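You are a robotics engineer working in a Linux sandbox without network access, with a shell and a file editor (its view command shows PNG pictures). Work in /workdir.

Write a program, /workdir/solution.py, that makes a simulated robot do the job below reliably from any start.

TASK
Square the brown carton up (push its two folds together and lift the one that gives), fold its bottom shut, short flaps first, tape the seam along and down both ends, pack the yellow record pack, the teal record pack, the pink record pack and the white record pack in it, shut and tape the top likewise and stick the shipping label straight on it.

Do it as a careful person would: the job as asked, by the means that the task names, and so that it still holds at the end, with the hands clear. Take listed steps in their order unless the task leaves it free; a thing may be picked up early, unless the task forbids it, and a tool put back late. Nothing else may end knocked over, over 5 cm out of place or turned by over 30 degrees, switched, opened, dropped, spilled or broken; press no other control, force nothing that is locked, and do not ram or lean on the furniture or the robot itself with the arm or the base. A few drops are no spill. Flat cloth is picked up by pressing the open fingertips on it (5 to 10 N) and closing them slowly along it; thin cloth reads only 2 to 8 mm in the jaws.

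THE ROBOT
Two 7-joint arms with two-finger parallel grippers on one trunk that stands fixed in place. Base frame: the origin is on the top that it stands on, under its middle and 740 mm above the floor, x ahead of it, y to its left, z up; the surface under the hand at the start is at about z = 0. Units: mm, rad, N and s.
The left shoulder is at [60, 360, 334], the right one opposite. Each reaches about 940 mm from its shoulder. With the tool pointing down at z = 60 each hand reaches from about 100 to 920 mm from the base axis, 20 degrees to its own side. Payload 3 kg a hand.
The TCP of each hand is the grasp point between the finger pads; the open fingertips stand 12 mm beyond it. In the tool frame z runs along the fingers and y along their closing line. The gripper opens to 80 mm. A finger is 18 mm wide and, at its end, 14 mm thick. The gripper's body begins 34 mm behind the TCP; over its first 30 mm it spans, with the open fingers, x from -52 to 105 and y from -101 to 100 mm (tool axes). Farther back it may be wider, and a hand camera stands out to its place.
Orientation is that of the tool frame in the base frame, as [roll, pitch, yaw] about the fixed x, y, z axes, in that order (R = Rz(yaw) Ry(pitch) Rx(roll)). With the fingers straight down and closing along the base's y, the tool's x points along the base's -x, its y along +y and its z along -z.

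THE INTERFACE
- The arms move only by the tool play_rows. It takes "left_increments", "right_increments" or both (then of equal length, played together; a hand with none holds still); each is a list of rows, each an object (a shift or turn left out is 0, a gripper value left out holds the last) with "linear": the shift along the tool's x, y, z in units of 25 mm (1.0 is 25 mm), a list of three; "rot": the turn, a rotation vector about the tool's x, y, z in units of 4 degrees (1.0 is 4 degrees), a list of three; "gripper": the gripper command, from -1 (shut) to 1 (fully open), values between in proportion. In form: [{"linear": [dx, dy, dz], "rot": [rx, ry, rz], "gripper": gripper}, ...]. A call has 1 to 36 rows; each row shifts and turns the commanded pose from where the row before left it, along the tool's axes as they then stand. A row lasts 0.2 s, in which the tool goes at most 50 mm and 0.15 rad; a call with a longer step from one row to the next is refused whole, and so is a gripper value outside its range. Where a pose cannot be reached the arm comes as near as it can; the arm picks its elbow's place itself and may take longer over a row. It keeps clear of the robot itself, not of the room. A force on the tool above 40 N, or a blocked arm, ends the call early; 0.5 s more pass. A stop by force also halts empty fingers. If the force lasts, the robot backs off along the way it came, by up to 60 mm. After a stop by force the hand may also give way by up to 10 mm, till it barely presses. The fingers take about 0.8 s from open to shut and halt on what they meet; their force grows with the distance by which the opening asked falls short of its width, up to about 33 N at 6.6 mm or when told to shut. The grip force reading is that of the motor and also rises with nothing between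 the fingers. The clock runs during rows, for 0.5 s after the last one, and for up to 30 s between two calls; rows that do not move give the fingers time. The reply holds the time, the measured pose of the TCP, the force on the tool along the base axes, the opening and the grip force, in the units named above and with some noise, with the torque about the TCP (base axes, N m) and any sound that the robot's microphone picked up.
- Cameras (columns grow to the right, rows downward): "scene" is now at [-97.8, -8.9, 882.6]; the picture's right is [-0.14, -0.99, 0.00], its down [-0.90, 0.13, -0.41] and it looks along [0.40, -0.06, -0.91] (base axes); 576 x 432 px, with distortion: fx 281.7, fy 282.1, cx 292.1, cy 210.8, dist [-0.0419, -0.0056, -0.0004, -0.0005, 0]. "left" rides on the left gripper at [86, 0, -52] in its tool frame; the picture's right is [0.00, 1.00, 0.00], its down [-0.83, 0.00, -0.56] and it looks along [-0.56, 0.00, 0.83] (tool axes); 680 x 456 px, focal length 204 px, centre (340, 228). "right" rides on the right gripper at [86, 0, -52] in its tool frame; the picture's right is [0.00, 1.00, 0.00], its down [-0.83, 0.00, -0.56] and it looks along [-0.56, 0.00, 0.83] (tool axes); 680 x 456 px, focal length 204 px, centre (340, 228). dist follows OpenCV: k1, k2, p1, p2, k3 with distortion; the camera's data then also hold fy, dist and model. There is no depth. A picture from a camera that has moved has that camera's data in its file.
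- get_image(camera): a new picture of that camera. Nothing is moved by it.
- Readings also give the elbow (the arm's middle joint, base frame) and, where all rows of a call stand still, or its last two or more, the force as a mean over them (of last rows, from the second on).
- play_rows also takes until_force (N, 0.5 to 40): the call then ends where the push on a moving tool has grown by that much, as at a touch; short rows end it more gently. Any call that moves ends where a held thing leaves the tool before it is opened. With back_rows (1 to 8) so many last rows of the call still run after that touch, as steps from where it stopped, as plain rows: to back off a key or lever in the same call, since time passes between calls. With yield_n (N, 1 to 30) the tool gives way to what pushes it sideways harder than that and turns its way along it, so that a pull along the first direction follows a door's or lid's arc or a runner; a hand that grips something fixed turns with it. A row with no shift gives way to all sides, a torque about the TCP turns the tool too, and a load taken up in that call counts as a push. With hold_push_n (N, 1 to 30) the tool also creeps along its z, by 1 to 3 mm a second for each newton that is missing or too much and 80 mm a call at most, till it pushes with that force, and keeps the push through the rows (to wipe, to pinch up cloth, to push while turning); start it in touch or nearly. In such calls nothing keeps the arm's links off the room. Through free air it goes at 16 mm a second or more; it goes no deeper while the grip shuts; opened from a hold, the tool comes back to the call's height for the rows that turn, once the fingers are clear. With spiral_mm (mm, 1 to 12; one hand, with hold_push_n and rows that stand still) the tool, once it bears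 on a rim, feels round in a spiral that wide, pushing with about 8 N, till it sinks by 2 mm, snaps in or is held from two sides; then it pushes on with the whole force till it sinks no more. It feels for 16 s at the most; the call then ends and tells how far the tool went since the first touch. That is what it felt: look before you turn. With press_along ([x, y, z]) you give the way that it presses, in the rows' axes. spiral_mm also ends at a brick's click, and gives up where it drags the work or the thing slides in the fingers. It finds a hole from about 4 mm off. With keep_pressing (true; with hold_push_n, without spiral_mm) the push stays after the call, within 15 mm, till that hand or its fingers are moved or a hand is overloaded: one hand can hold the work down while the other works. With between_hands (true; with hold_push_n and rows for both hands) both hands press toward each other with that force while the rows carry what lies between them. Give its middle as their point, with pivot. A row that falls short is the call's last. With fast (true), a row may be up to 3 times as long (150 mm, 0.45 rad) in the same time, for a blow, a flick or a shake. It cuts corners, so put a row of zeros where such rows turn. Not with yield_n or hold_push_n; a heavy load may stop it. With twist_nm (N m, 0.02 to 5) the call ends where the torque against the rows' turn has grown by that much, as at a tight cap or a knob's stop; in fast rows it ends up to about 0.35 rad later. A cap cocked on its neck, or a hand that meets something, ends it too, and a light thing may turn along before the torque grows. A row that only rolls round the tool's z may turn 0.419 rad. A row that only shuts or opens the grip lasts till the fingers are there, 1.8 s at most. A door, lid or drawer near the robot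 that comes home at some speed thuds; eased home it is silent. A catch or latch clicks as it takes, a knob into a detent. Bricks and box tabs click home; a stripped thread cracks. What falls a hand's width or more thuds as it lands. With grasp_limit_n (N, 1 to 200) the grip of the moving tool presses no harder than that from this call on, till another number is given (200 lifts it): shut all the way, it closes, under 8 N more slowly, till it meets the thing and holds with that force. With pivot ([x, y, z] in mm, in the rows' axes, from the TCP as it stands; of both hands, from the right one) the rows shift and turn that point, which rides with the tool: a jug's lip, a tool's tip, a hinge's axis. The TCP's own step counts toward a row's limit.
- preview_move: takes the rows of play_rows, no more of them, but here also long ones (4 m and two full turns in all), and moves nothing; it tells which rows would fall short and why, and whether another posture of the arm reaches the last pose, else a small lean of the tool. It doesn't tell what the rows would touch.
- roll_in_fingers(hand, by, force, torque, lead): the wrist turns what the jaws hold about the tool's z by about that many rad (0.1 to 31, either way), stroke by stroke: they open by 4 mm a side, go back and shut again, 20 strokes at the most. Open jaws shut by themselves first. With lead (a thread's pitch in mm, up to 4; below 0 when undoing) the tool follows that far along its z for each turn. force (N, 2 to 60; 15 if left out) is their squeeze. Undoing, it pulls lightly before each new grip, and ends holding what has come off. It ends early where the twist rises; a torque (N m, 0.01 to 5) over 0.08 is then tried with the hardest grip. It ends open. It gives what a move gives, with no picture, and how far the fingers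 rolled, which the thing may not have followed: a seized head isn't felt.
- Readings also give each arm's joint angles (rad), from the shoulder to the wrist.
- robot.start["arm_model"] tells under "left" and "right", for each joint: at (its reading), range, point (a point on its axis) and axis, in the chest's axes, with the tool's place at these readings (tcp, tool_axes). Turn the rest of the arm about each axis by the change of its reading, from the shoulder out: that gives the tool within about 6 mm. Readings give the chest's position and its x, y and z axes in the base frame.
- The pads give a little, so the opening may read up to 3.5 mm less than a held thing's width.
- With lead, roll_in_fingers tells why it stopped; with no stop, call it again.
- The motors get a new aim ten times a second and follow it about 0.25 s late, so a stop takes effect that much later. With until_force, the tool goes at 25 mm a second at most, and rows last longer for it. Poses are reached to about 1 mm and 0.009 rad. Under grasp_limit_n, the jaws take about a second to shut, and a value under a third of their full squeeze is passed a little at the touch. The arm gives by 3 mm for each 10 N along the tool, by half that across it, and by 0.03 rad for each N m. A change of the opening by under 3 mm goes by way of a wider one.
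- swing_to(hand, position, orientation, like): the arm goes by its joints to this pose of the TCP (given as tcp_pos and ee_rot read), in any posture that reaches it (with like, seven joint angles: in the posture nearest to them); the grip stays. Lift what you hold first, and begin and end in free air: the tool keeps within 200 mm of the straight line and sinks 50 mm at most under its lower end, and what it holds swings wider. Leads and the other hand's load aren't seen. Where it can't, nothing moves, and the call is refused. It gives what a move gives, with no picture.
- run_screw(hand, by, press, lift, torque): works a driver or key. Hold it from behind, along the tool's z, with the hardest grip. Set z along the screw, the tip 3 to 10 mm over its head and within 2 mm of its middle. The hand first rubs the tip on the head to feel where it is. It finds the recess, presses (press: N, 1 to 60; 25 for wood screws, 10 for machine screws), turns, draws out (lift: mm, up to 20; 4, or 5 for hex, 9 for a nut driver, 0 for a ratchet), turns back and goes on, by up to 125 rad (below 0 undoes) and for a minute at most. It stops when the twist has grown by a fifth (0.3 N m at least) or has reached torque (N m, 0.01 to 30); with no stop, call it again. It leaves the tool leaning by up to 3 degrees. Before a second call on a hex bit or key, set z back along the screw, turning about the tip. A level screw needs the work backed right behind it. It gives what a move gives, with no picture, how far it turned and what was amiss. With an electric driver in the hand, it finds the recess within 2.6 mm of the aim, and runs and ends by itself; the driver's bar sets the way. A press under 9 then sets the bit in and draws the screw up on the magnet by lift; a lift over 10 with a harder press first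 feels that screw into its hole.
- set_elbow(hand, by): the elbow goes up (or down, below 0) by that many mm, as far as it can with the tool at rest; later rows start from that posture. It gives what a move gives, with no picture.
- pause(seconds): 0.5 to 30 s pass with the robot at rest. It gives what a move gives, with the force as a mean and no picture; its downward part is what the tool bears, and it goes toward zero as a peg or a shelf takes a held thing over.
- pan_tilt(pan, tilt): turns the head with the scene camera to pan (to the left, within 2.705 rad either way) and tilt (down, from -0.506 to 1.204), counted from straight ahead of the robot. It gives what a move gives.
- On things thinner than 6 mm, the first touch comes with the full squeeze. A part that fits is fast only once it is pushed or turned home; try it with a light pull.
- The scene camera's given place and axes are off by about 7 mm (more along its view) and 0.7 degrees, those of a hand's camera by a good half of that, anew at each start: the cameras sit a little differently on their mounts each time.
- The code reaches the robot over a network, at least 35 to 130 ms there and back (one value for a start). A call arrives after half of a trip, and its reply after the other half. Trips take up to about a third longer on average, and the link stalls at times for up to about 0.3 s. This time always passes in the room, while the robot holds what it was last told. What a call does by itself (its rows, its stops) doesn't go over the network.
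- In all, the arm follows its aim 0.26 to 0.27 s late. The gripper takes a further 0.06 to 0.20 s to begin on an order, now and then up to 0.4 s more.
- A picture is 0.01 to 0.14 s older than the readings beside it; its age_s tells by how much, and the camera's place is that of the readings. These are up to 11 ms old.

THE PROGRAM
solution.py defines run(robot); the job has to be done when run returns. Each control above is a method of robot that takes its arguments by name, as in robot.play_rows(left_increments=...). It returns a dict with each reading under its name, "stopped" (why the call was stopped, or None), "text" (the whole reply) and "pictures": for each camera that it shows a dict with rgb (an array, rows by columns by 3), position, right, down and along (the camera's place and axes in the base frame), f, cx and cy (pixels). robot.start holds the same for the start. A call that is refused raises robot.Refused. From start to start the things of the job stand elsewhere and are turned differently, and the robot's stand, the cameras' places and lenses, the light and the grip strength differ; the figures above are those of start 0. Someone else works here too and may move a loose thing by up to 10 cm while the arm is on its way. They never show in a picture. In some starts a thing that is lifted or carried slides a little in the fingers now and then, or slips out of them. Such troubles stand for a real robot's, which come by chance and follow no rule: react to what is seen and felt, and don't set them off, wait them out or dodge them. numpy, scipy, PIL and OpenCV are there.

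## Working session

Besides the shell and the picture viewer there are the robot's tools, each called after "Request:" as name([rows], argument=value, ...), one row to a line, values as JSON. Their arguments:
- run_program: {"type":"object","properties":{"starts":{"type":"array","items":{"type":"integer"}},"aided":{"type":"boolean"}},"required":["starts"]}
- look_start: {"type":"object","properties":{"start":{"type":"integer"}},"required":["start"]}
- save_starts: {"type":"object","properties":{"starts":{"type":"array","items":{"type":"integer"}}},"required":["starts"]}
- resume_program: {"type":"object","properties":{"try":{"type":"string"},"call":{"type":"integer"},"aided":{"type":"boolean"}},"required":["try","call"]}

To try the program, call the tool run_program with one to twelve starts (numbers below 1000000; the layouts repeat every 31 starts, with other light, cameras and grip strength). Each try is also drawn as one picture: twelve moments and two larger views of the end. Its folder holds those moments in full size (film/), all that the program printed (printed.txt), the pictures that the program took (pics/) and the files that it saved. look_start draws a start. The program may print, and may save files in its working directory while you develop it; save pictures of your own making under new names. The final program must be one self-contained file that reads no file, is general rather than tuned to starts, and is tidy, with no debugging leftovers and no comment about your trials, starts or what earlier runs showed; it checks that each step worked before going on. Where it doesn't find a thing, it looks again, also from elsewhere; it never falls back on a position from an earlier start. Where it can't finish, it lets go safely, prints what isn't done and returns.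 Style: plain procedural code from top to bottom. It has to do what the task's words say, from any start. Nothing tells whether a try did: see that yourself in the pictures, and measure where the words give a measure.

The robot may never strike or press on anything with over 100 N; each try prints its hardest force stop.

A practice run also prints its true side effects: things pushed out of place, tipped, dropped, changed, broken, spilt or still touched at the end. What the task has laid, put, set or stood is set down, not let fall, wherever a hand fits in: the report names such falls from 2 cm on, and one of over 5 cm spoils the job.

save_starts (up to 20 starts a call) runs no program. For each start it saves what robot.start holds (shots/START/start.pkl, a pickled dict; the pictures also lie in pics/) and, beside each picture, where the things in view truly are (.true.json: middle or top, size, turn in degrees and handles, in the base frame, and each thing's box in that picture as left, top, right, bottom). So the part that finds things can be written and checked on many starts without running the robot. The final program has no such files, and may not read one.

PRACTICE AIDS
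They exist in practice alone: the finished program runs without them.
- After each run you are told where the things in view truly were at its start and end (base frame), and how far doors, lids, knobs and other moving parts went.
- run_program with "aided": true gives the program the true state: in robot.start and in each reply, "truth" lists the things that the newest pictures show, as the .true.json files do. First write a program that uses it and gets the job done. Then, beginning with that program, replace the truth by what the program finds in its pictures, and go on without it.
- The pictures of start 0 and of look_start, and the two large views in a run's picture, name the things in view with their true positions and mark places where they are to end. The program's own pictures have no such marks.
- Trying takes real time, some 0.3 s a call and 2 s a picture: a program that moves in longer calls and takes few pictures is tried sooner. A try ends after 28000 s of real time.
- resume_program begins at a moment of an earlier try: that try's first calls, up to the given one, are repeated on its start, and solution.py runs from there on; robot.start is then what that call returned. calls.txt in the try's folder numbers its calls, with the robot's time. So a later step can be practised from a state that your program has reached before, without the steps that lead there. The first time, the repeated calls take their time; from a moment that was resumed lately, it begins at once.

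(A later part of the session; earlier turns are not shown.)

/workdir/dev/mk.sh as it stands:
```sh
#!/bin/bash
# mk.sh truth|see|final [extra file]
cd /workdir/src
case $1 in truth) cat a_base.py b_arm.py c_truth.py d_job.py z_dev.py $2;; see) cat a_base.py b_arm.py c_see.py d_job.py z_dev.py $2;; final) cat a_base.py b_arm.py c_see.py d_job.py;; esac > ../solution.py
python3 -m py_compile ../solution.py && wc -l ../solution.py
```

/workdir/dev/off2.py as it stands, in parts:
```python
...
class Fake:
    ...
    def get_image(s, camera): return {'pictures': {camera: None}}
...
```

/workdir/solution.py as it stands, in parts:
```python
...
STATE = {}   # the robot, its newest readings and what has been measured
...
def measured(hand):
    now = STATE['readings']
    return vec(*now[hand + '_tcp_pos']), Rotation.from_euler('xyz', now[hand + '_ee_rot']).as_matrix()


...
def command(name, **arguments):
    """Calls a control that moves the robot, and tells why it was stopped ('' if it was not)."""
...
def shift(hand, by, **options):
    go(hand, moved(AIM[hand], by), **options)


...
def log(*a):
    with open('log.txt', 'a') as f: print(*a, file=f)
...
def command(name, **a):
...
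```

```bash
cd /workdir; cat src/c_see.py
```

```text
# ---------------------------------------------------------------- pictures
# A colour is (brightness, red against green, green against blue) in logarithms, counted from the table's colour.

CAMERAS = (L, R, SCENE)
BLURS = (0.6, 1.2, 2.4, 4.8, 9.6)
COLOURS = dict(  # each with how much it may differ
    table=((0.1, 0, 0), (0.8, 0.07, 0.08)), card=((-0.4, 0.09, 0.08), (0.9, 0.08, 0.11)),
    yellow=((-0.1, 0.06, 0.6), (0.8, 0.12, 0.36)), teal=((-0.4, -0.6, -0.18), (0.9, 0.42, 0.2)),
    pink=((0, 0.28, -0.24), (0.8, 0.2, 0.16)), white=((0.3, -0.1, -0.18), (0.7, 0.1, 0.14)),
    black=((-1.3, -0.03, -0.08), (0.7, 0.25, 0.3)), slate=((-0.9, -0.14, -0.27), (0.7, 0.13, 0.17)),
    red=((-0.3, 0.75, -0.17), (0.9, 0.35, 0.2)), orange=((-0.3, 0.27, 0.45), (0.8, 0.15, 0.25)))
MOUNTS = dict(error=np.zeros(18),  # for each camera, the shift and the turn (rad) by which its data are off
              spread=np.diag(np.kron((0.55, 0.55, 1), (5, 5, 9, 0.009, 0.009, 0.009)) ** 2))


def colours(rgb):
    red, green, blue = np.moveaxis(np.log(rgb + np.float32(8)), -1, 0)
    return np.stack([(red + green + blue) / 3, red - green, green - blue], -1)


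def columns(view):
    return 6 * CAMERAS.index(view['camera']) + np.arange(6)


def mount(view, errors):
    """Sets the camera's place and axes, allowing for the errors of its mount."""
    given, error = np.column_stack([view['right'], view['down'], view['along']]), errors[columns(view)]
    view.update(eye=view['position'] + given @ error[:3], axes=given @ Rotation.from_rotvec(error[3:]).as_matrix())


def bulge(view, squared):
    k1, k2 = view.get('dist', (0, 0))[:2]
    return 1 + (k1 + k2 * np.minimum(squared, 3)) * np.minimum(squared, 3)


def pixels(view, points):
    """Rows and columns in which the points show; those outside the picture come to lie on its border."""
    v = (points - view['eye']) @ view['axes']
    x, y = (v[..., k] / np.maximum(v[..., 2], 1e-3) for k in (0, 1))
    scale, (high, wide) = bulge(view, x * x + y * y), view['rgb'].shape[:2]
    return (np.clip(view['cy'] + view.get('fy', view['f']) * scale * y, 0, high - 1).astype(int),
            np.clip(view['cx'] + view['f'] * scale * x, 0, wide - 1).astype(int))


def rays(view, row, column):
    x, y = (column + 0.5 - view['cx']) / view['f'], (row + 0.5 - view['cy']) / view.get('fy', view['f'])
    scale = np.ones_like(x)
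    for _ in range(4):
        scale = bulge(view, (x * x + y * y) / scale ** 2)
    return unit(np.stack([x, y, scale], -1)) @ view['axes'].T


def first_hit(eye, directions, blocks):
    """How far rays go before they meet one of the boxes."""
    nearest = np.full(directions.shape[:-1], np.inf)
    for block in blocks:
        inward = np.linalg.inv(block['axes']).T
        pace = 1 / (directions @ inward + 1e-9)
        middle, half = (block['centre'] - eye) @ inward * pace, block['half'] * np.abs(pace)
        enter, leave = (middle - half).max(-1), (middle + half).min(-1)
        nearest = np.where((enter < leave) & (enter > 0), np.minimum(nearest, enter), nearest)
    return nearest


def shown(view, points, blur=0):
    """The colours at the points, blurred over about so many mm."""
    level = np.searchsorted(BLURS[:-1], 0.7 * blur * view['f'] / length(points - view['eye']))
    return view['colours'][(level, *pixels(view, points))] - STATE[view['camera'], 'table colour']


def in_sight(view, points):
    row, column = pixels(view, points)
    return view['free'][row // 4, column // 4] > length(points - view['eye']) - 10


def prepared(camera, picture):
    """A picture with its colours, and with how far each ray goes before the robot hides the rest."""
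    view = dict(picture, camera=camera)
    mount(view, MOUNTS['error'])
    view['colours'] = np.array([colours(cv2.GaussianBlur(np.float32(view['rgb']), None, blur)) for blur in BLURS])
    view['rays'] = rays(view, *np.mgrid[1.5:view['rgb'].shape[0]:4, 1.5:view['rgb'].shape[1]:4])
    free = first_hit(view['eye'], view['rays'], FIXED[1:3])
    for hand in (L, R):
        foot = box(SHOULDER[hand] * Y + vec(-40, 0, 15), (220, 190, 30))
        palm = moved_box(box((0, 0, -70), (44, 206, 78)), measured(hand))
        free = np.minimum(free, first_hit(view['eye'], view['rays'], [foot, palm]))
        body = BODY.copy()
        body[:AT_PALM, 2] -= np.sign(body[:AT_PALM, 2]) * (40 - width(hand) / 2)
        for centre, radius in zip(*balls(hand, joints(hand), body)):
            ahead = view['rays'] @ (centre - view['eye'])
            hit = (ahead > 0) & (length(centre - view['eye']) ** 2 - ahead ** 2 < (1.2 * radius + 3) ** 2)
            free[hit] = np.minimum(free[hit], ahead[hit] - radius)
    view['free'] = view['past robot'] = np.pad(free[1:-1, 1:-1], 1)
    if (camera, 'table colour') not in STATE:
        table = np.array([(x, y, 0) for x in range(0, 600, 15) for y in range(-750, 400, 15)])
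        STATE[camera, 'table colour'] = np.median(view['colours'][1][pixels(view, table[in_sight(view, table)])], 0)
    return view


def look(*cameras):
    return [prepared(camera, STATE['robot'].get_image(camera=camera)['pictures'][camera]) for camera in cameras]


def likeness(seen, colour):
    usual, leeway = np.moveaxis(colour, -2, 0)
    return 1 / (1 + length((seen - usual) / leeway) ** 4 / 2)


def contrast(a, b):
    return length((a - b) / vec(0.3, 0.06, 0.08))


def mount_rows(view, points, normals):
    """How the places at which the points are seen move along the normals with the errors of the mounts."""
    result = np.zeros((len(points), 18))
    result[:, columns(view)] = np.hstack([normals @ view['axes'], np.cross(points - view['eye'], normals) @ view['axes']])
    return result


def dark_patch(view, point):
    """The ray to the middle of the dark patch that shows near the point, and the patch's size."""
    top, left = np.subtract(pixels(view, point), 65)
    _, seen, _, blurred, _ = view['colours'][:, top:top + 130, left:left + 130].sum(-1)
    row, column = np.add(np.unravel_index(blurred[45:85, 45:85].argmin(), (40, 40)), 45)
    dark = cv2.morphologyEx(np.uint8(seen < blurred[row, column] + 0.75), cv2.MORPH_OPEN, np.ones((9, 9)))
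    _, patches, stats, centres = cv2.connectedComponentsWithStats(dark)
    return rays(view, *centres[patches[row, column], ::-1] + (top, left)), stats[patches[row, column], -1]


def see_fingers(view):
    """Measures how a hand camera sits, if it shows the dark pads of the open fingers clearly."""
    p, axes = measured(view['camera'])
    pads = [p + axes @ vec(0, side * 45.4, 2.5) for side in (1, -1)]
    directions, sizes = zip(*(dark_patch(view, pad) for pad in pads))
    if max(sizes) > min(1.2 * min(sizes), 3200):
        return
    for pad, ray in zip(pads, directions):
        normals = frame(ray, axes[:, 1]).T[:2]
        slopes, spread = mount_rows(view, np.array([pad, pad]), normals), MOUNTS['spread']
        gain = spread @ slopes.T @ np.linalg.inv(slopes @ spread @ slopes.T + 0.2 * np.eye(2))
        MOUNTS['error'] = MOUNTS['error'] + gain @ (normals @ (pad - view['eye']) - slopes @ MOUNTS['error'])
        MOUNTS['spread'] = spread - gain @ slopes @ spread


# ---------------------------------------------------------------- fitting shapes to pictures
# A shape is a list of parts (edges, box or None).  An edge is a point, its direction, the normals of the face
# in front of it and of the face behind it, and the colour of the face in front.

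@lru_cache(None)
def box_edges(colour, size):
    edges, sides = [], np.vstack([np.eye(3), -np.eye(3)])
    for front, back in ((front, back) for front in sides for back in sides if front @ back == 0):
        along = np.cross(back, front)
        shares = np.linspace(-1, 1, 2 * round(abs(along @ size) / (4 + max(size) / 25)) + 1)[1::2]
        edges += [((front + back + share * along) * size / 2, along, front, back, *COLOURS[colour]) for share in shares]
    return np.array(edges)


def solid(colour, centre, size, axes=np.eye(3)):
    return placed(box_edges(colour, size), (vec(*centre), axes)), box(centre, size, axes)


def sheet(colour, centre, size, axes=np.eye(3)):
    edges = box_edges(colour, (*size, 0))
    return placed(edges[edges[:, 2, 2] > 0] * vec(1, 1, 1, 0, 1, 1)[:, None], (vec(*centre), axes)), None


def disc(colour, centre, normal, radius, count):
    spokes = rot(normal, np.arange(count) * 360 / count) @ frame(normal, X)[:, 0]
    return np.array([(centre + radius * out, np.cross(out, normal), normal, 0 * Z, *COLOURS[colour])
                     for out in spokes]), None


def placed(edges, pose):
    result = np.broadcast_to(edges, pose[0].shape[:-1] + edges.shape).copy()
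    result[..., :4, :] = edges[:, :4] @ pose[1].swapaxes(-1, -2)[..., None, :, :]
    result[..., 0, :] += pose[0][..., None, :]
    return result


def outline(view, edges):
    """Which of the edges are in sight and on an outline, and for these the way outward as the camera sees it."""
    v = unit(edges[..., 0, :] - view['eye'])
    along, front, back = np.einsum('...kj,...j->k...', edges[..., 1:4, :], v)
    chosen = (np.abs(along) < 0.94) & (front < -0.08) & (back >= -0.08)
    chosen[chosen] = in_sight(view, edges[..., 0, :][chosen])
    return chosen, unit(np.cross(edges[..., 1, :][chosen], v[chosen]))


def response(inside, outside, colour):
    """From 0 to 1, how much two colours side by side look like the edge of a face of that colour."""
    step = contrast(inside, outside) ** 2
    return likeness(inside, colour) * step / (1 + step)


def rough_scores(edges, poses, views, leeway):
    """For each pose, how well the pictures show the edges within about leeway mm."""
    total, count = 0, len(edges) * len(views) / 12
    edges = placed(edges, poses)
    for view in views:
        chosen, out = outline(view, edges)
        points, colour = edges[..., 0, :][chosen], edges[..., 4:, :][chosen]
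        inside, outside = (shown(view, points + side * leeway * out, leeway / 3) for side in (-1, 1))
        total += np.bincount(np.nonzero(chosen)[0], response(inside, outside, colour), len(edges)).astype(float)
        count += chosen.sum(1)
    return total / count


def matches(view, edges, blocks, reach):
    """The edges that should show, the ways outward, how far out each does show, and how clearly."""
    chosen, out = outline(view, edges)
    v = edges[chosen, 0] - view['eye']
    behind = first_hit(view['eye'], unit(v + 2 * out), blocks) - length(v)
    clear = behind > np.where(edges[chosen, 3].any(1), 15, -15)
    chosen, out, v = np.flatnonzero(chosen)[clear], out[clear], v[clear]
    pitch = np.maximum(max(reach / 8, 0.5), 0.6 * length(v) / view['f'])[:, None]
    across = edges[chosen, :1] + (np.arange(-13.5, 14) * pitch)[..., None] * out[:, None]
    seen = shown(view, across, 0.7 * pitch)
    inside = sum(share * seen[:, 4 - k:23 - k] for k, share in enumerate((0.25, 0.25, 0.2, 0.2, 0.1)))
    outside = sum(share * seen[:, 5 + k:24 + k] for k, share in enumerate((0.25, 0.25, 0.2, 0.2, 0.1)))
    step = contrast(inside, outside)
    clarity = response(inside, outside, edges[chosen, None, 4:])[:, 1:-1]
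    clarity *= (step[:, 1:-1] >= step[:, :-2]) & (step[:, 1:-1] >= step[:, 2:]) & in_sight(view, across[:, 5:22])
    clarity /= 1 + (np.arange(-8, 9) / 8) ** 2
    return chosen, out, (clarity.argmax(1) - 8) * pitch[:, 0], clarity.max(1), pitch[:, 0]


def fit(shape, posed, values, spreads, views, leeway):
    """Adjusts the values (two shifts, a turn and the shape's own) and the mounts till the edges lie where they show."""
    def edges_at(values):
        return placed(np.vstack([edges for edges, _ in shape(*values[3:])]), posed(values[:3]))

    count = len(values)
    start = now = np.hstack([values, MOUNTS['error']])
    known = np.linalg.inv(block_diag(np.diag(np.square(spreads)), MOUNTS['spread']))
    for reach in leeway * vec(1.8, 1.2, 0.8, 0.5, 0.4):
        pose, edges = posed(now[:3]), edges_at(now[:count])
        blocks = [moved_box(block, pose) for _, block in shape(*now[3:count]) if block]
        changes = np.stack([edges_at(now[:count] + step)[:, 0] - edges[:, 0] for step in np.eye(count)], -1)
        found = []
        for view in views:
            mount(view, now[count:])
            chosen, out, *rest = matches(view, edges, blocks, reach)
            found.append((np.hstack([(out[:, None] @ changes[chosen])[:, 0], -mount_rows(view, edges[chosen, 0], out)]), *rest))
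        slopes, offsets, clarity, pitch = map(np.concatenate, zip(*found))
        change = 0 * now
        for tolerance in (5, 3, 2, 1.5):
            agreed = clarity / (1 + ((offsets - slopes @ change) / pitch / tolerance) ** 4)
            weighted = slopes.T * agreed / (3 + 6 * pitch ** 2)
            spread = np.linalg.inv(known + weighted @ slopes)
            change = spread @ (weighted @ offsets + known @ (start - now))
        now = now + change
    return dict(pose=posed(now[:3]), values=now[:count], share=agreed.sum() / (len(agreed) + 15 * len(views)),
                mounts=dict(error=now[count:], spread=spread[count:, count:]))


def moved_box(block, pose):
    return dict(centre=pose[0] + pose[1] @ block['centre'], half=block['half'], axes=pose[1] @ block['axes'])


def locate(name, shape, views, pose, reach=(120, 120, 36), leeway=12, own=(), plane=np.eye(3), spreads=None):
    """Finds a shape that has shifted and turned in a plane, within reach of the pose.

    own holds (value, spread) for each of the shape's arguments.
    """
    def posed(values):
        return pose[0] + values[..., :2] @ plane.T[:2], rot(plane[:, 2], values[..., 2]) @ pose[1]

    others = [block for thing, block in THINGS.items() if thing != name]
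    for view in views:
        mount(view, MOUNTS['error'])
        view['free'] = np.minimum(view['past robot'], first_hit(view['eye'], view['rays'], others))
    expected, doubts = np.reshape(own, (-1, 2)).T
    edges = np.random.default_rng(0).permutation(np.vstack([edges for edges, _ in shape(*expected)]))
    pitch = vec(1, 1, 60 / length(np.cross(edges[:, 0], plane[:, 2] @ pose[1])).max()) * 1.2 * leeway
    grid = np.stack(np.meshgrid(*(np.arange(-k, k + 1) for k in np.round(reach / pitch))), -1).reshape(-1, 3)
    for block in others:
        grid = grid[gap(posed(grid * pitch)[0], 10, block) > 0]
    for count in (40, 120, 400):
        few = edges[:max(count, 300000 // len(grid))]
        parts = np.array_split(grid, len(grid) * len(few) // 30000 + 1)
        scores = np.hstack([rough_scores(few, posed(part * pitch), views, leeway) for part in parts])
        grid = grid[np.argsort(-scores)[:len(grid) // 10 + 100]]
    tried = [0 * Z]
    for candidate in grid:
        if len(tried) < 4 and np.abs(candidate - tried).max(1).min() > (len(tried) > 1):
            tried.append(candidate)
    fits = [fit(shape, posed, np.hstack([candidate * pitch, expected]), (*(spreads or 2 * pitch), *doubts), views, leeway)
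            for candidate in tried]
    for found in fits:
        found['stayed'] = steps(pose, found['pose'], 25, 0.17) == 1
    return max(fits, key=lambda found: found['share'] * (1 + 0.08 * (found is fits[0]) + 0.2 * found['stayed']))


# ---------------------------------------------------------------- the shapes of the things

def pack_shape(colour):
    records = [disc('black', 16 * out + 14 * Z, out, 72, 20) for out in (Y, -Y)]
    return [solid(colour, 0 * Z, (184, 32, 184)), sheet('white', 92 * Z, (68, 24))] + records


SHAPES = dict(
    leaflet=[solid('white', (0, 0, 135), (420, 3, 300), rot(X, -30))],
    gun=[solid('red', (-88, -17, 0), (128, 20.5, 26)), disc('orange', (36.3, 10, 24.5), Z, 53.7, 48),
         disc('red', (36.3, 10, 24.5), Z, 36.3, 20), disc('black', (141.5, -50.4, 25), Z, 12, 12)],
    carton=[solid('card', 6 * Z, (388, 388, 12))],
    yellow=pack_shape('yellow'), teal=pack_shape('teal'), pink=pack_shape('pink'),
    feeder=[solid('slate', (-29, 0, -38), (106, 114, 73)), sheet('white', 0 * Z, (114, 76))],
    white=pack_shape('white'))
BOUNDS = dict({name: shape[0][1] for name, shape in SHAPES.items() if name != 'carton'},
              feeder=box((-26, 0, -38), (118, 120, 74)), gun=box(0 * Z, (306, 126, 30)))
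LIES = dict(  # the origin's height, the heading give or take so much, and the share of the edges that has to show
    leaflet=(0, -90, 50, 0.4), gun=(29, 0, 80, 0.3), carton=(0, -90, 40, 0.15), feeder=(75, 180, 80, 0.3),
    **{name: (92, -90, 90, 0.24) for name in PACKS})


def label_shape(lift, pitch, roll):
    edges, _ = sheet('white', lift * Z, (114, 76), rot(Y, -pitch) @ rot(X, roll))
    return [(edges[edges[:, 0, 0] + edges[:, 0, 1] < 35], None)]  # the corner by which it is held is left out


def lying_shape(skew):
    axes = np.column_stack([X, Y, rot(Y, skew) @ Z])
    return [solid('card', (0, 0, 93.5 * cos(skew)), (215, 388, 184), axes)]


def upright_shape(height, skew, short, near, far):
    """The carton with its upper flaps at these angles; the origin lies in the middle of its rim."""
    u, v = rot(Z, skew / 2) @ X, rot(Z, -skew / 2) @ Y
    parts = [solid('card', (0, 0, -height / 2), (215, 184, height - 2), np.column_stack([u, v, Z]))]
    for side, angle in ((1, far), (-1, near)):
        for hinge, along, wide, bend in ((side * 91.5 * v, side * u, 210, angle),
                                         (side * 107 * u - 4 * Z, -side * v, 174, short)):
            axes = frame(Z, along) @ rot(X, bend)
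            parts.append(solid('card', hinge + 45 * axes[:, 2], (wide, 4, 90), axes))
    return parts


# ---------------------------------------------------------------- finding the things

def accept(name, found, least=0.17):
    """The pose of a fit, if enough of its edges show.  A clear fit also tells more about the cameras' mounts."""
    if found['share'] < least:
        raise Unseen('the %s is not seen' % name)
    if found['share'] > 0.3:
        MOUNTS.update(found['mounts'])
        MOUNTS['spread'] += np.diag(np.tile(np.repeat((0.1, 0.0003), 3), 3) ** 2)
    return found['pose']


def note(name, pose):
    PLACES[name] = pose
    if name in BOUNDS:
        THINGS[name] = moved_box(BOUNDS[name], pose)


def see(name, views, anywhere=False):
    """Finds a thing near its last place or anywhere on the table, and tells whether it has stayed in place."""
    height, heading, turn, least = LIES[name]
    if anywhere:
        pose, reach, least = (vec(300, -180, height), rot(Z, heading)), (320, 620, turn), least + 0.04
    else:
        pose, reach = PLACES[name], (120, 120, 30)
    found = locate(name, lambda: SHAPES[name], views, pose, reach, leeway=12 if height else 17)
    note(name, accept(name, found, least))
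    return found['stayed']


def see_table(views):
    found = locate('table', lambda: [sheet('table', 0 * Z, (700, 1300))], views, (vec(300, -180, 0), np.eye(3)),
                   reach=(200, 300, 0), leeway=14)
    middle, _ = accept('table', found, 0.1)
    STATE['table'] = middle + vec(350, -650, 0)  # its far right corner
    THINGS['wall'] = box(middle + vec(400, 0, 300), (100, 3000, 1500))


def see_lying(views):
    """Finds the squared carton on its side, and tells whether it has stayed in place."""
    centre, u = STATE['lying']
    found = locate('carton', lying_shape, views, (centre - 94 * Z, frame(Z, u)), leeway=14, own=[(8, 6)])
    middle, axes = accept('carton', found)
    if abs(found['values'][3]) > 22:
        raise Trouble('the carton has not stayed square')
    STATE['lying'] = middle + 94 * Z, axes[:, 0]
    return found['stayed']


def see_upright(views, other_flaps=()):
    """Finds the upright carton, whose flaps may also stand in other ways, and tells whether it has stayed in place."""
    def located(flaps):
        skew = (0, 7) if flaps[0] < 80 and not top_up(rim) else (0, 1)
        return locate('carton', lambda *own: upright_shape(rim[2], *own), views, (rim, frame(Z, u)),
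                      own=[skew] + [(angle, 2 if angle > 80 else 7) for angle in flaps])

    rim, u = STATE['rim']
    fits = {flaps: located(flaps) for flaps in {STATE['flaps'], *other_flaps}}
    flaps = max(fits, key=lambda flaps: fits[flaps]['share'])
    middle, axes = accept('carton', fits[flaps])
    STATE.update(rim=(middle, axes[:, 0]), flaps=flaps)
    return fits[flaps]['stayed']


def see_held(name, grip):
    """The right hand's pose in the frame of the thing that it holds, which may have slid between the fingers.

    Little shows of a pack, so it counts as turned only where that fits the picture clearly better.
    """
    (p, axes), back, views = measured(R), (-grip[0], np.eye(3)), look(R)
    shape = [(placed(edges, back), block and moved_box(block, back)) for edges, block in SHAPES[name]]
    along, margin = (1, 0.08) if name in PACKS else (12, 0)
    slid, swung = (locate(name, lambda: shape, views, (p, axes @ grip[1].T), vec(along, 12, turn), leeway=5,
                          plane=axes @ rot(X, 90), spreads=(along / 4, 3, turn / 3)) for turn in (1, 18))
    origin, turned = (swung if swung['share'] > slid['share'] + margin else slid)['pose']
    return grip[0] + (p - origin) @ turned, turned.T @ axes


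def see_label(views, middle, free, held):
    """The middle of the label, which lies about level near that place, and the angle by which it is turned."""
    found = locate('label', label_shape, views, (middle, frame(Z, free)), reach=(45, 45, 35), leeway=9,
                   own=[(4, 4), (0, 4), (7, 5)] if held else [(0, 0.1)] * 3)
    seen, axes = accept('label', found)
    return seen, wrapped(azimuth(axes[:, 0]) - azimuth(free))


def share_of(colour, views, points):
    """The share of the points in sight that show this colour."""
    seen = np.vstack([shown(view, points[in_sight(view, points)], 2) for view in views])
    like, card = (likeness(seen, np.array(COLOURS[name])) for name in (colour, 'card'))
    return np.sum(like > np.maximum(card, 0.3)) / max(len(seen), 1)
```

```bash
cd /workdir; ls runs | tail -30; ls runs/070_start57 | head -30; cat dev/ctx.sh; cat src/z_dev.py
```

```text
066_start41
066_start45
066_start46
066_start48
066_start56
067_start62
067_start64
067_start66
067_start69
067_start73
067_start74
067_start75
067_start78
067_start80
067_start82
067_start85
067_start87
069_start74
070_start100
070_start106
070_start111
070_start113
070_start115
070_start117
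070_start57
070_start58
070_start59
070_start60
070_start61
070_start74
calls.txt
film
film.png
log.txt
pics
printed.txt
rec_001.pkl
rec_002.pkl
rec_003.pkl
rec_008.pkl
rec_010.pkl
rec_011.pkl
rec_014.pkl
rec_016.pkl
rec_021.pkl
rec_026.pkl
rec_030.pkl
rec_032.pkl
rec_037.pkl
rec_042.pkl
rec_046.pkl
rec_048.pkl
rec_053.pkl
rec_058.pkl
rec_061.pkl
rec_063.pkl
rec_069.pkl
rec_074.pkl
rec_075.pkl
rec_081.pkl
#!/bin/bash
# ctx.sh RUN before after [n]: log lines round the n-th PRINT
f=/workdir/runs/$1/log.txt; k=$(grep -n PRINT $f | sed -n ${4:-1}p | cut -d: -f1); echo "== $1"; sed -n "$((k>$2?k-$2:1)),$((k+$3))p" $f | sed 's/\. /,/g; s/  */ /g; s/\.\]/]/g' | cut -c1-150


import sys, pickle, traceback, time
np.set_printoptions(precision=1, suppress=True, linewidth=200)
DEV = dict(n=0, truth={}, fresh={}, was={})
def log(*a):
    with open('log.txt', 'a') as f: print(*a, file=f)
def where():
    out = []; f = sys._getframe(1)
    while f:
        n = f.f_code.co_name
        if f.f_globals.get('DEV') is DEV and n not in ('where', 'command', 'play', 'go', 'shift', 'run', 'look', 'dev_look', 'swing', 'take_best', 'travel', '<genexpr>', '<listcomp>', '<module>', 'part', 'seal', 'stayed'):
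            out.append(n + ('.' + f.f_locals['name'] if isinstance(f.f_locals.get('name'), str) and n in ('shut', 'park', 'stow') else ''))
        f = f.f_back
    return '/'.join(out[::-1])
def keep(r):
    DEV['n'] += 1; DEV['fresh'] = {t['name']: t for t in r.get('truth', [])}; DEV['truth'].update(DEV['fresh']); out = []
    for n, t in sorted(DEV['fresh'].items()):
        if 'now' in t:
            if abs(t['now'] - DEV['was'].get(n, 0)) > 2.5: DEV['was'][n] = t['now']; out.append('%s=%.0f' % (''.join(w[0] for w in n.split()[2:]).replace('tf', 'T').replace('bf', 'B'), t['now']))
        elif n in ('brown carton inside', 'leaflet', 'label feeder') or n.split()[0] in THINGS or n.split()[-1] in THINGS:
            c = vec(*t.get('centre', t.get('top')), 2 * t['yaw'])
            if np.abs(c - DEV['was'].setdefault(n, c)).max() > 3: DEV['was'][n] = c; out.append('%s(%d,%d,%d y%d)' % ('box' if 'carton' in n else n.split()[0].upper(), *c[:3], t['yaw']))
    return ' '.join(out)
def true_upright(T, z):
    s = 1 if z < 250 else -1; A = []; B = []
    for side, o, d in (('front', s, 91.5), ('back', -s, 91.5), ('left', 1j, 107), ('right', -1j, 107)):
        for part in (' wall', ' top flap', ' bottom flap'):
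            t = T.get(('brown carton ' + side + part).replace(' front wall', ''))
            if t: A.append(o * (d - (0 if part == ' wall' else 45 * sin(t['now'])))); B.append(complex(*t['centre'][:2]))
    A, B = np.array(A), np.array(B)
    if len(A) < 2 or A.std() < 35: return
    w = np.sum((B - B.mean()) * (A - A.mean()).conj()); w /= abs(w); c = B.mean() - w * A.mean(); u = -1j * w
    return vec(c.real, c.imag, z), vec(u.real, u.imag, 0)
def dev_look(c):
    r = STATE['robot'].get_image(camera=c); s = keep(r); pic = r['pictures'][c]
    if s: log('#%d look' % DEV['n'], s)
    pickle.dump(dict(cam=c, tag=where(), pic=dict(pic, rgb=cv2.imencode('.png', pic['rgb'])[1]), truth=DEV['fresh'], known=DEV['truth'], things=THINGS, places=PLACES, mounts=MOUNTS, load=LOAD, aim=AIM, state={k: v for k, v in STATE.items() if k not in ('robot', 'readings')}, r={k: v for k, v in STATE['readings'].items() if k not in ('pictures', 'truth')}), open('rec_%03d.pkl' % DEV['n'], 'wb'))
    return prepared(c, pic)
if '_t' not in globals():
    def look(*cameras): return [dev_look(c) for c in cameras]
    _locate, _share_of = locate, share_of
    def locate(name, *a, **k):
        b = _locate(name, *a, **k); log('    see#%d' % DEV['n'], name, b['pose'][0][:2].round(), '%.0f' % azimuth(b['pose'][1][:, 0]), 'sh%.0f' % (100 * b['share']), b['values'].round()); return b
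    def share_of(c, *a):
        v = _share_of(c, *a); log('    share#%d' % DEV['n'], c, '%.2f' % v); return 1 if DEV.get('lenient') else v
KNOWN = ['stops so far', 'stopped', 'text', 'time_s', 'chest position', 'chest axes', 'head pan, tilt', 'truth', 'pictures'] + [h + k for h in (L, R) for k in ('_tcp_pos', '_ee_rot', '_ft_force', '_wrist_torque', '_width', '_grasp_force', '_joint angles', '_elbow', '_mean force')]
_command = command
def command(name, **a):
    try: return _command(name, **a)
    except STATE['robot'].Refused as e: log('  REFUSED', where(), e); a = None; raise
    finally:
        if a:
            r = STATE['readings']; s = keep(r)
            hs = [h for h in (L, R) if h + '_increments' in a]
            extra = {k[:70]: str(r[k])[:40] for k in r if k not in KNOWN and 'allow' not in k and not k.startswith('stopped')}
            stop = r['stopped'] and ('touch' if "row's line" in r['stopped'] else 'STOP ' + r['stopped'][:110])
            if name == 'swing_to' and np.abs(joints(a['hand']) - a['like']).max() > .25: extra['MISSED'] = (joints(a['hand']) - a['like']).round(1).tolist()
            if hs or extra or stop or s:
                log('#%d %d %s' % (DEV['n'], r['time_s'], where()), *['%s(%.0f,%.0f,%.0f) F(%d,%d,%d) w%.0f' % (h[0], *measured(h)[0], *force(h).round(), width(h)) for h in hs], s, stop or '', extra or '')
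_take_best = take_best
def take_best(options, work):
    c = min(o[0] for o in options)
    if c > .5: log('  COST %.2f' % c, where())
    return _take_best(options, work)
_run = run
def print(*a, file=None, _p=print):
    _p(*a, file=file)
    if not file: log('PRINT', *a)
def run(robot):
    keep(robot.start); DEV['n'] = 0
    try: _run(robot)
    except Exception: log(traceback.format_exc()[-900:])
    look(SCENE); log('END cpu %.0f' % time.process_time())
```

```bash
cd /workdir; for r in 070_start57 070_start61 070_start117; do echo == $r; grep -n "left the tool" runs/$r/log.txt | head -1 | cut -c1-400; n=$(grep -n "left the tool" runs/$r/log.txt | head -1 | cut -d: -f1); sed -n "$((n-14)),$((n+1))p" runs/$r/log.txt | cut -c1-230; done
```

```text
== 070_start57
136:#183 382 tape r(332,211,425) F(0,1,0) w0  STOP stopped in row 2 (right hand): the held thing left the tool; the commanded pose is now the measured one {'heard': 'thud'}
#164 351 shut.away/bear_down l(306,66,314) F(0,1,8) w80   
#165 look box(314,56,291 y-95)
    see#167 carton [314.  56.] -95 sh33 [ 6.  2. -5.  1. 90. 90. 90.]
#170 358 tape/take_gun r(115,-615,106) F(0,0,0) w50   
    see#171 gun [ 158. -598.] -2 sh63 [ 1.  1. -0.]
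#172 360 tape/take_gun r(116,-613,71) F(1,0,0) w50   
#173 361 tape/take_gun/settle r(116,-614,71) F(0,0,0) w50   
#174 362 tape/take_gun r(115,-613,36) F(0,-1,2) w50   
#175 363 tape/take_gun/grasp r(115,-614,36) F(0,0,1) w22   
#176 365 tape/take_gun r(115,-614,137) F(0,0,-4) w22   
#180 379 tape r(335,223,424) F(0,0,-5) w22   
    see#181 gun [339. 223.] 81 sh37 [ 2. -3. -0.]
    see#181 gun [337. 223.] 42 sh36 [ 1. -1. -2.]
#182 381 tape r(332,211,425) F(0,-1,1) w0   {'heard': 'thud'}
#183 382 tape r(332,211,425) F(0,1,0) w0  STOP stopped in row 2 (right hand): the held thing left the tool; the commanded pose is now the measured one {'heard': 'thud'}
PRINT Trouble in shutting and taping the bottom: it slipped out of the fingers
== 070_start61
298:#401 831 tape  STOP stopped (right hand): the held thing left the tool; the commanded pose is now the measured one {'heard': 'thud'}
#378 796 shut.change l(243,49,325) F(0,0,0) w80 r(438,-37,255) F(0,0,0) w0   
    see#381 carton [314.  52.] -88 sh36 [ 6.  1. -0. -0. 87. 27. 24.]
#382 803 shut.again r(347,-46,224) F(0,0,4) w0 fT=89 lT=90 rT=90  
    see#385 carton [310.  51.] -90 sh37 [-4. -1. -2. -0. 90. 27. 91.]
#386 810 shut.press l(307,63,224) F(-2,2,10) w80 bT=90  
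#387 812 shut.away r(369,-121,295) F(0,0,1) w0   
    see#390 carton [309.  51.] -88 sh29 [-1.  0.  2.  1. 90. 91. 91.]
#394 820 tape/take_gun r(119,-612,91) F(0,0,0) w51   
    see#395 gun [ 160. -597.] -2 sh56 [-1. -0. -0.]
#396 822 tape/take_gun r(116,-610,72) F(0,-1,0) w51   
#397 822 tape/take_gun/settle r(118,-613,71) F(1,0,0) w51   
#398 824 tape/take_gun r(118,-614,35) F(0,0,3) w51   
#399 825 tape/take_gun/grasp r(118,-614,35) F(0,1,4) w22   
#400 826 tape/take_gun r(116,-614,133) F(1,0,-5) w22   
#401 831 tape  STOP stopped (right hand): the held thing left the tool; the commanded pose is now the measured one {'heard': 'thud'}
PRINT Trouble in shutting and taping the top: it slipped out of the fingers
== 070_start117
410:#517 1066 put_gun_back/lay_gun/hop  STOP stopped (right hand): the held thing left the tool; the commanded pose is now the measured one {'heard': 'thud', 'MISSED': [-0.1, 0.0, 0.2, -0.1, -0.3, 0.0, 0.4]}
#499 1037 wipe_label/stroke l(382,4,228) F(0,0,0) w0   
#500 1039 wipe_label/stroke/feel l(382,5,225) F(0,0,0) w0  touch 
#501 1041 wipe_label/stroke/slide l(382,5,225) F(-1,1,5) w0   
#502 1044 wipe_label/stroke/slide l(386,95,225) F(0,-2,7) w0   
#503 1046 wipe_label l(340,78,311) F(0,0,0) w0   
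    see#505 carton [312.  60.] -88 sh34 [ 5.  8.  4. -0. 90. 90. 89.]
    see#505 label [360.  65.] -88 sh48 [ 1.  4. -0.  0. -0.  0.]
#509 1056 put_gun_back/lay_gun/take_gun r(427,-770,106) F(0,0,0) w50   
    see#510 gun [ 469. -754.] 0 sh66 [ 0. -0.  0.]
#511 1057 put_gun_back/lay_gun/take_gun r(428,-771,71) F(0,0,0) w50   
#512 1058 put_gun_back/lay_gun/take_gun/settle r(428,-771,71) F(0,0,1) w50   
#513 1059 put_gun_back/lay_gun/take_gun r(427,-771,36) F(1,1,2) w50   
#514 1060 put_gun_back/lay_gun/take_gun/grasp r(427,-771,36) F(0,-1,0) w22   
#515 1062 put_gun_back/lay_gun/take_gun r(428,-770,136) F(0,0,-3) w22   
#517 1066 put_gun_back/lay_gun/hop  STOP stopped (right hand): the held thing left the tool; the commanded pose is now the measured one {'heard': 'thud', 'MISSED': [-0.1, 0.0, 0.2, -0.1, -0.3, 0.0, 0.4]}
PRINT Trouble in putting the tape gun back: it slipped out of the fingers
```

```bash
cd /workdir; cat dev/gv.py; cat dev/rec.py; cat dev/mkres.py
```

```text
from ev import *
last=None
for f in tagged(sys.argv[1],'gun_grip|^tape$|taped'):
    r=pickle.load(open(f,'rb')); t=r['truth'].get('red tape gun'); STATE['readings']=r['r']
    if not t or 'held' not in r['state'] or r['cam']!='right': continue
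    p,Q=measured(R); g=(p-t['centre'])@Q@GUN_GRIP[1].T-GUN_GRIP[0]; run=f.split('/')[-2]
    if run!=last: print('\n'+run[1:],end=' '); last=run
    print('%s w%.1f f%.0f'%(np.round(g).astype(int).tolist(),width(R),r['r']['right_grasp_force']),end=' | ')
import pickle, glob, cv2, numpy as np
def load(f):
    d = pickle.load(open(f, 'rb')); p = d['pic']; p['rgb'] = cv2.imdecode(p['rgb'], 1); d['file'] = f
    for k in ('position', 'right', 'down', 'along'): p[k] = np.array(p[k], float)
    return d
def files(run): return sorted(glob.glob(f'/workdir/runs/{run}/rec_*.pkl'))
def index(run): return [(f[-7:-4], *[pickle.load(open(f, 'rb'))[k] for k in ('cam', 'tag')]) for f in files(run)]
"""mkres.py RUN N file: builds solution.py that restores the state of the last look before call N and runs experiment() from file"""
import sys,glob,pickle,base64,zlib,os
run,n,f=sys.argv[1],int(sys.argv[2]),sys.argv[3]
r=pickle.load(open([x for x in sorted(glob.glob(f'/workdir/runs/{run}/rec_*.pkl')) if int(x[-7:-4])<=n][-1],'rb'))
blob=base64.b64encode(zlib.compress(pickle.dumps({k:r[k] for k in ('state','things','places','mounts','load','aim')})))
open('/tmp/extra.py','w').write(f'''
import base64,zlib
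def run(robot):
    r=pickle.loads(zlib.decompress(base64.b64decode({blob!r})))
    for d, k in ((STATE, 'state'), (THINGS, 'things'), (PLACES, 'places'), (MOUNTS, 'mounts'), (LOAD, 'load'), (AIM, 'aim')): d.update(r[k])
    STATE.update(robot=robot, readings=robot.start); DEV['n']={n}
    if 'left_tcp_pos' not in robot.start: command('pause', seconds=0.5)
    try: experiment(robot)
    except Exception: log(traceback.format_exc()[-900:])
    look(SCENE)
'''+open(f).read())
os.system('/workdir/dev/mk.sh see /tmp/extra.py')
```

```bash
cd /workdir; grep -h "stand_pack/feel" runs/06[3-7]*/log.txt runs/070*/log.txt | sed 's/.*r(\([-0-9]*\),\([-0-9]*\),\([-0-9]*\)).*/\3/' | sort -n | uniq -c | tr '\n' ';'; echo; for c in yellow teal pink white; do grep -h "stow.$c/feel" runs/06[3-7]*/log.txt runs/070*/log.txt | sed 's/.*r(\([-0-9]*\),\([-0-9]*\),\([-0-9]*\)).*/\3/' | sort -n | uniq -c | tr '\n' ';' | tr -s ' '; echo; done
```

```text
      2 170;     15 171;     75 172;     28 173;      6 174;      1 175;      1 180;      1 189;
 2 184; 18 185; 7 186; 2 187; 1 195;
 1 183; 1 184; 12 185; 15 186; 1 187;
 3 184; 16 185; 10 186; 1 188;
 1 183; 9 184; 15 185; 2 186; 2 187; 1 188;
```

```bash
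cd /workdir; grep  "stand_pack/feel" runs/06[3-7]*/log.txt runs/070*/log.txt | grep -E ",(17[4-9]|18[0-9])\) F" | cut -c1-140; grep  "stow.*/feel" runs/06[3-7]*/log.txt runs/070*/log.txt | grep -E ",(18[7-9]|19[0-9])\) F" | cut -c1-140; cd dev; OMP_NUM_THREADS=1 python gv.py '0[67][0-6]*' 2>&1 | cut -c1-220
```

```text
runs/066_start35/log.txt:#57 130 park.teal/stand_pack/feel r(517,-534,189) F(-3,-1,-2) w37  touch 
runs/066_start41/log.txt:#62 134 retreat/stand_pack/feel r(417,187,180) F(1,-1,-6) w31  touch 
runs/066_start48/log.txt:#55 123 park.teal/stand_pack/feel r(393,-742,174) F(0,0,-5) w32  touch 
runs/066_start48/log.txt:#71 154 park.yellow/stand_pack/feel r(333,-749,174) F(0,0,-6) w31  touch 
runs/067_start85/log.txt:#23 69 park.white/stand_pack/feel r(517,-800,174) F(0,1,-5) w32  touch 
runs/070_start100/log.txt:#40 98 park.pink/stand_pack/feel r(408,-749,174) F(-1,-1,-4) w31  touch 
runs/070_start111/log.txt:#24 64 park.white/stand_pack/feel r(517,-749,174) F(-1,0,-5) w31  touch 
runs/070_start113/log.txt:#40 95 park.pink/stand_pack/feel r(458,-749,174) F(0,0,-4) w32  touch 
runs/070_start115/log.txt:#56 127 park.teal/stand_pack/feel r(398,-801,175) F(0,-1,-4) w32  touch 
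runs/066_start41/log.txt:#386 790 stow.white/feel r(288,48,188) F(0,1,-5) w31  touch 
runs/066_start48/log.txt:#315 663 stow.pink/feel r(263,58,188) F(-1,-1,-6) w32  touch 
runs/067_start62/log.txt:#275 609 stow.yellow/feel r(353,63,187) F(0,1,-6) w32  touch 
runs/067_start66/log.txt:#288 634 stow.teal/feel r(323,62,187) F(0,0,-6) w31  touch 
runs/067_start87/log.txt:#276 603 stow.yellow/feel r(352,60,187) F(0,-1,-5) w31  touch 
runs/067_start87/log.txt:#332 706 stow.white/feel r(289,62,187) F(1,0,-5) w31  touch 
runs/070_start100/log.txt:#295 631 stow.yellow/feel r(315,59,195) F(0,0,-6) w31  touch 
runs/070_start115/log.txt:#325 683 stow.white/feel r(291,62,187) F(1,-1,-4) w32  touch 
Traceback (most recent call last):
  File "/workdir/dev/gv.py", line 3, in <module>
    for f in tagged(sys.argv[1],'gun_grip|^tape$|taped'):
             ~~~~~~^^^^^^^^^^^^^^^^^^^^^^^^^^^^^^^^^^^^^
  File "/workdir/dev/ev.py", line 53, in tagged
    return [f for f in F if re.search(tag, idx[f])]
                            ~~~~~~~~~^^^^^^^^^^^^^
TypeError: expected string or bytes-like object, got 'NoneType'
```

```bash
cd /workdir/dev; cp ../solution.py old/solution_070.py; cat > /tmp/exp.py <<'E'
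def status(tag):
    r=STATE['readings']; p,Q=measured(R)
    t={x['name']:x for x in STATE['robot'].get_image(camera=R)['truth']}.get('red tape gun')
    log(tag, r['time_s'], 'w',r['right_width'],'gf',r['right_grasp_force'],'F',r['right_ft_force'],'T',r['right_wrist_torque'], t and ((t['centre']-p)@Q).round(1), r.get('heard'))
def experiment(robot):
    log('axes', measured(R)[1].round(2).tolist())
    for k in range(6):
        command('pause', seconds=0.5); status('still')
    rim,u=STATE['rim']
    for k in range(4):
        shift(R, 3*u); status('move')
    for k in range(3):
        shift(R, -12*u, stride=8); status('back')
        shift(R, 12*u, stride=8); status('forth')
E
python mkres.py 070_start57 181 /tmp/exp.py; sed -n 178,186p ../runs/070_start57/calls.txt | cut -c1-200
```

```text
1995 ../solution.py
178 373.0 s swing_to
179 375.1 s swing_to
180 379.6 s play_rows
181 379.7 s get_image
182 381.2 s play_rows
183 382.0 s play_rows
184 384.2 s play_rows
185 386.9 s swing_to
186 390.5 s swing_to
```

Request:
resume_program(try="070_start57", call=181, aided=true)

```text
start 57: the program ran to its end; ended at 389 s after 16 calls; force stops 0; side effects: ds gun on the floor; ds carton back bottom is still touched; ds carton front bottom is still touched; picture: runs/071_start57/film.png
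truly, at the start (base frame, mm): yellow record pack middle [139.0, 155.0, 92.0], turned -88.0 degrees; brown carton inside top [117.0, -90.0, 94.0], turned -90.0 degrees; teal record pack middle [219.0, 159.0, 92.0], turned -91.0 degrees; pink record pack middle [299.0, 155.0, 92.0], turned -90.0 degrees; white record pack middle [379.0, 159.0, 92.0], turned -92.0 degrees; shipping label middle [324.0, -470.0, 75.0], turned -90.0 degrees; leaflet middle [540.0, -180.0, 133.0], turned -90.0 degrees; brown carton back top flap middle [363.0, -270.0, 12.0], turned to 0.0 degrees (shut 90.0, open 0.0); brown carton left top flap middle [359.0, -75.0, 9.0], turned to 0.0 degrees (shut 90.0, open 0.0); brown carton front top flap middle [363.0, -90.0, 2.0], turned to 0.0 degrees (shut 90.0, open 0.0)
truly, at the end (base frame, mm): brown carton middle [223.0, 63.0, 194.0], turned -95.0 degrees; yellow record pack middle [518.0, -529.0, 92.0], turned -90.0 degrees; teal record pack middle [398.0, -750.0, 92.0], turned 90.0 degrees; pink record pack middle [457.0, -749.0, 92.0], turned -90.0 degrees; white record pack middle [519.0, -750.0, 92.0], turned 90.0 degrees; shipping label middle [324.0, -470.0, 75.0], turned -90.0 degrees; brown carton front bottom flap middle [268.0, 59.0, 299.0], turned to 87.9 degrees (shut 90.0, open 0.0); brown carton left bottom flap middle [319.0, 116.0, 294.0], turned to 89.7 degrees (shut 90.0, open 0.0); brown carton back bottom flap middle [360.0, 50.0, 298.0], turned to 88.7 degrees (shut 90.0, open 0.0); brown carton right bottom flap middle [309.0, -6.0, 293.0], turned to 89.7 degrees (shut 90.0, open 0.0); brown carton left wall middle [323.0, 161.0, 194.0], turned to 89.4 degrees (shut 90.0, open 0.0); brown carton right wall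 middle [305.0, -52.0, 194.0], turned to 89.4 degrees (shut 90.0, open 0.0); brown carton front top flap middle [223.0, 63.0, 45.0], turned to 0.6 degrees (shut 90.0, open 0.0); brown carton left top flap middle [323.0, 160.0, 49.0], turned to 1.2 degrees (shut 90.0, open 0.0); brown carton back top flap middle [405.0, 46.0, 45.0], turned to 1.2 degrees (shut 90.0, open 0.0); leaflet middle [540.0, -180.0, 133.0], turned -90.0 degrees
truly, parts that move: brown carton back top flap turns from 90 (shut) to 0 (open) degrees: 0 at the start, 0 to 3.5 on the way, 1.2 at the end; brown carton left top flap turns from 90 (shut) to 0 (open) degrees: 0 at the start, 0 to 1.2 on the way, 1.2 at the end; brown carton front top flap turns from 90 (shut) to 0 (open) degrees: 0 at the start, 0 to 2.2 on the way, 0.6 at the end; brown carton back wall turns from 90 (shut) to 0 (open) degrees: 178 at the start, 46.7 to 178 on the way, 90.6 at the end; brown carton left wall turns from 90 (shut) to 0 (open) degrees: 2 at the start, 2 to 133.3 on the way, 89.4 at the end; brown carton left bottom flap turns from 90 (shut) to 0 (open) degrees: 0 at the start, 0 to 93.4 on the way, 89.7 at the end; brown carton back bottom flap turns from 90 (shut) to 0 (open) degrees: 0 at the start, 0 to 90 on the way, 88.7 at the end; brown carton front bottom flap turns from 90 (shut) to 0 (open) degrees: 0 at the start, 0 to 90 on the way, 87.9 at the end
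```

```bash
cd /workdir; cat runs/071_start57/log.txt | cut -c1-200 | head -24
```

```text
axes [[0.55, -0.09, -0.83], [-0.02, -1.0, 0.09], [-0.84, -0.04, -0.55]]
#182 380 experiment bB=90 bw=91 fB=90 lB=90 lw=89  
still 380.8 w 21.7 gf 31.1 F [0.0, 0.1, -4.8] T [-0.09, -0.01, -0.01] [ 32.9 -17.2  27.4] None
still 382.0 w 21.7 gf 30.9 F [-0.7, 0.1, -4.6] T [-0.12, -0.03, 0.06] [ 32.9 -17.2  27.4] None
still 383.1 w 21.7 gf 31.5 F [-0.3, -0.2, -4.6] T [-0.07, 0.0, 0.05] [ 32.9 -17.2  27.4] None
still 384.3 w 21.7 gf 31.3 F [-0.3, -0.9, -3.3] T [-0.12, -0.03, -0.03] [ 32.9 -17.2  27.4] None
still 385.4 w 21.7 gf 30.6 F [-0.2, -0.3, -4.1] T [-0.13, -0.02, -0.04] [ 32.9 -17.2  27.4] None
still 386.6 w 21.7 gf 30.9 F [1.1, 0.7, -4.3] T [-0.07, 0.0, -0.02] [ 32.9 -17.2  27.4] None
#188 387 experiment r(335,220,425) F(0,0,0) w14   {'heard': 'thud'}
move 387.6 w 13.5 gf 0.2 F [0.1, -0.1, 0.0] T [-0.02, -0.01, -0.05] [256.4 -60.  159.7] thud
#189 388 experiment r(335,218,424) F(1,0,-1) w0  STOP stopped in row 1 (right hand): the held thing left the tool; the commanded pose is now the measured one {'heard': 'thud'}
Traceback (most recent call last):
  File "solution.py", line 1979, in run
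    try: experiment(robot)
         ~~~~~~~~~~^^^^^^^
  File "solution.py", line 1992, in experiment
    shift(R, 3*u); status('move')
    ~~~~~^^^^^^^^
  File "solution.py", line 238, in shift
    go(hand, moved(AIM[hand], by), **options)
    ~~^^^^^^^^^^^^^^^^^^^^^^^^^^^^^^^^^^^^^^^
  File "solution.py", line 230, in go
    play({hand: list(poses) or [AIM[hand]]}, {hand: grip}, **options)
    ~~~~^^^^^^^^^^^^^^^^^^^^^^^^^^^^^^^^^^^^^^^^^^^^^^^^^^^^^^^^^^^^^
```

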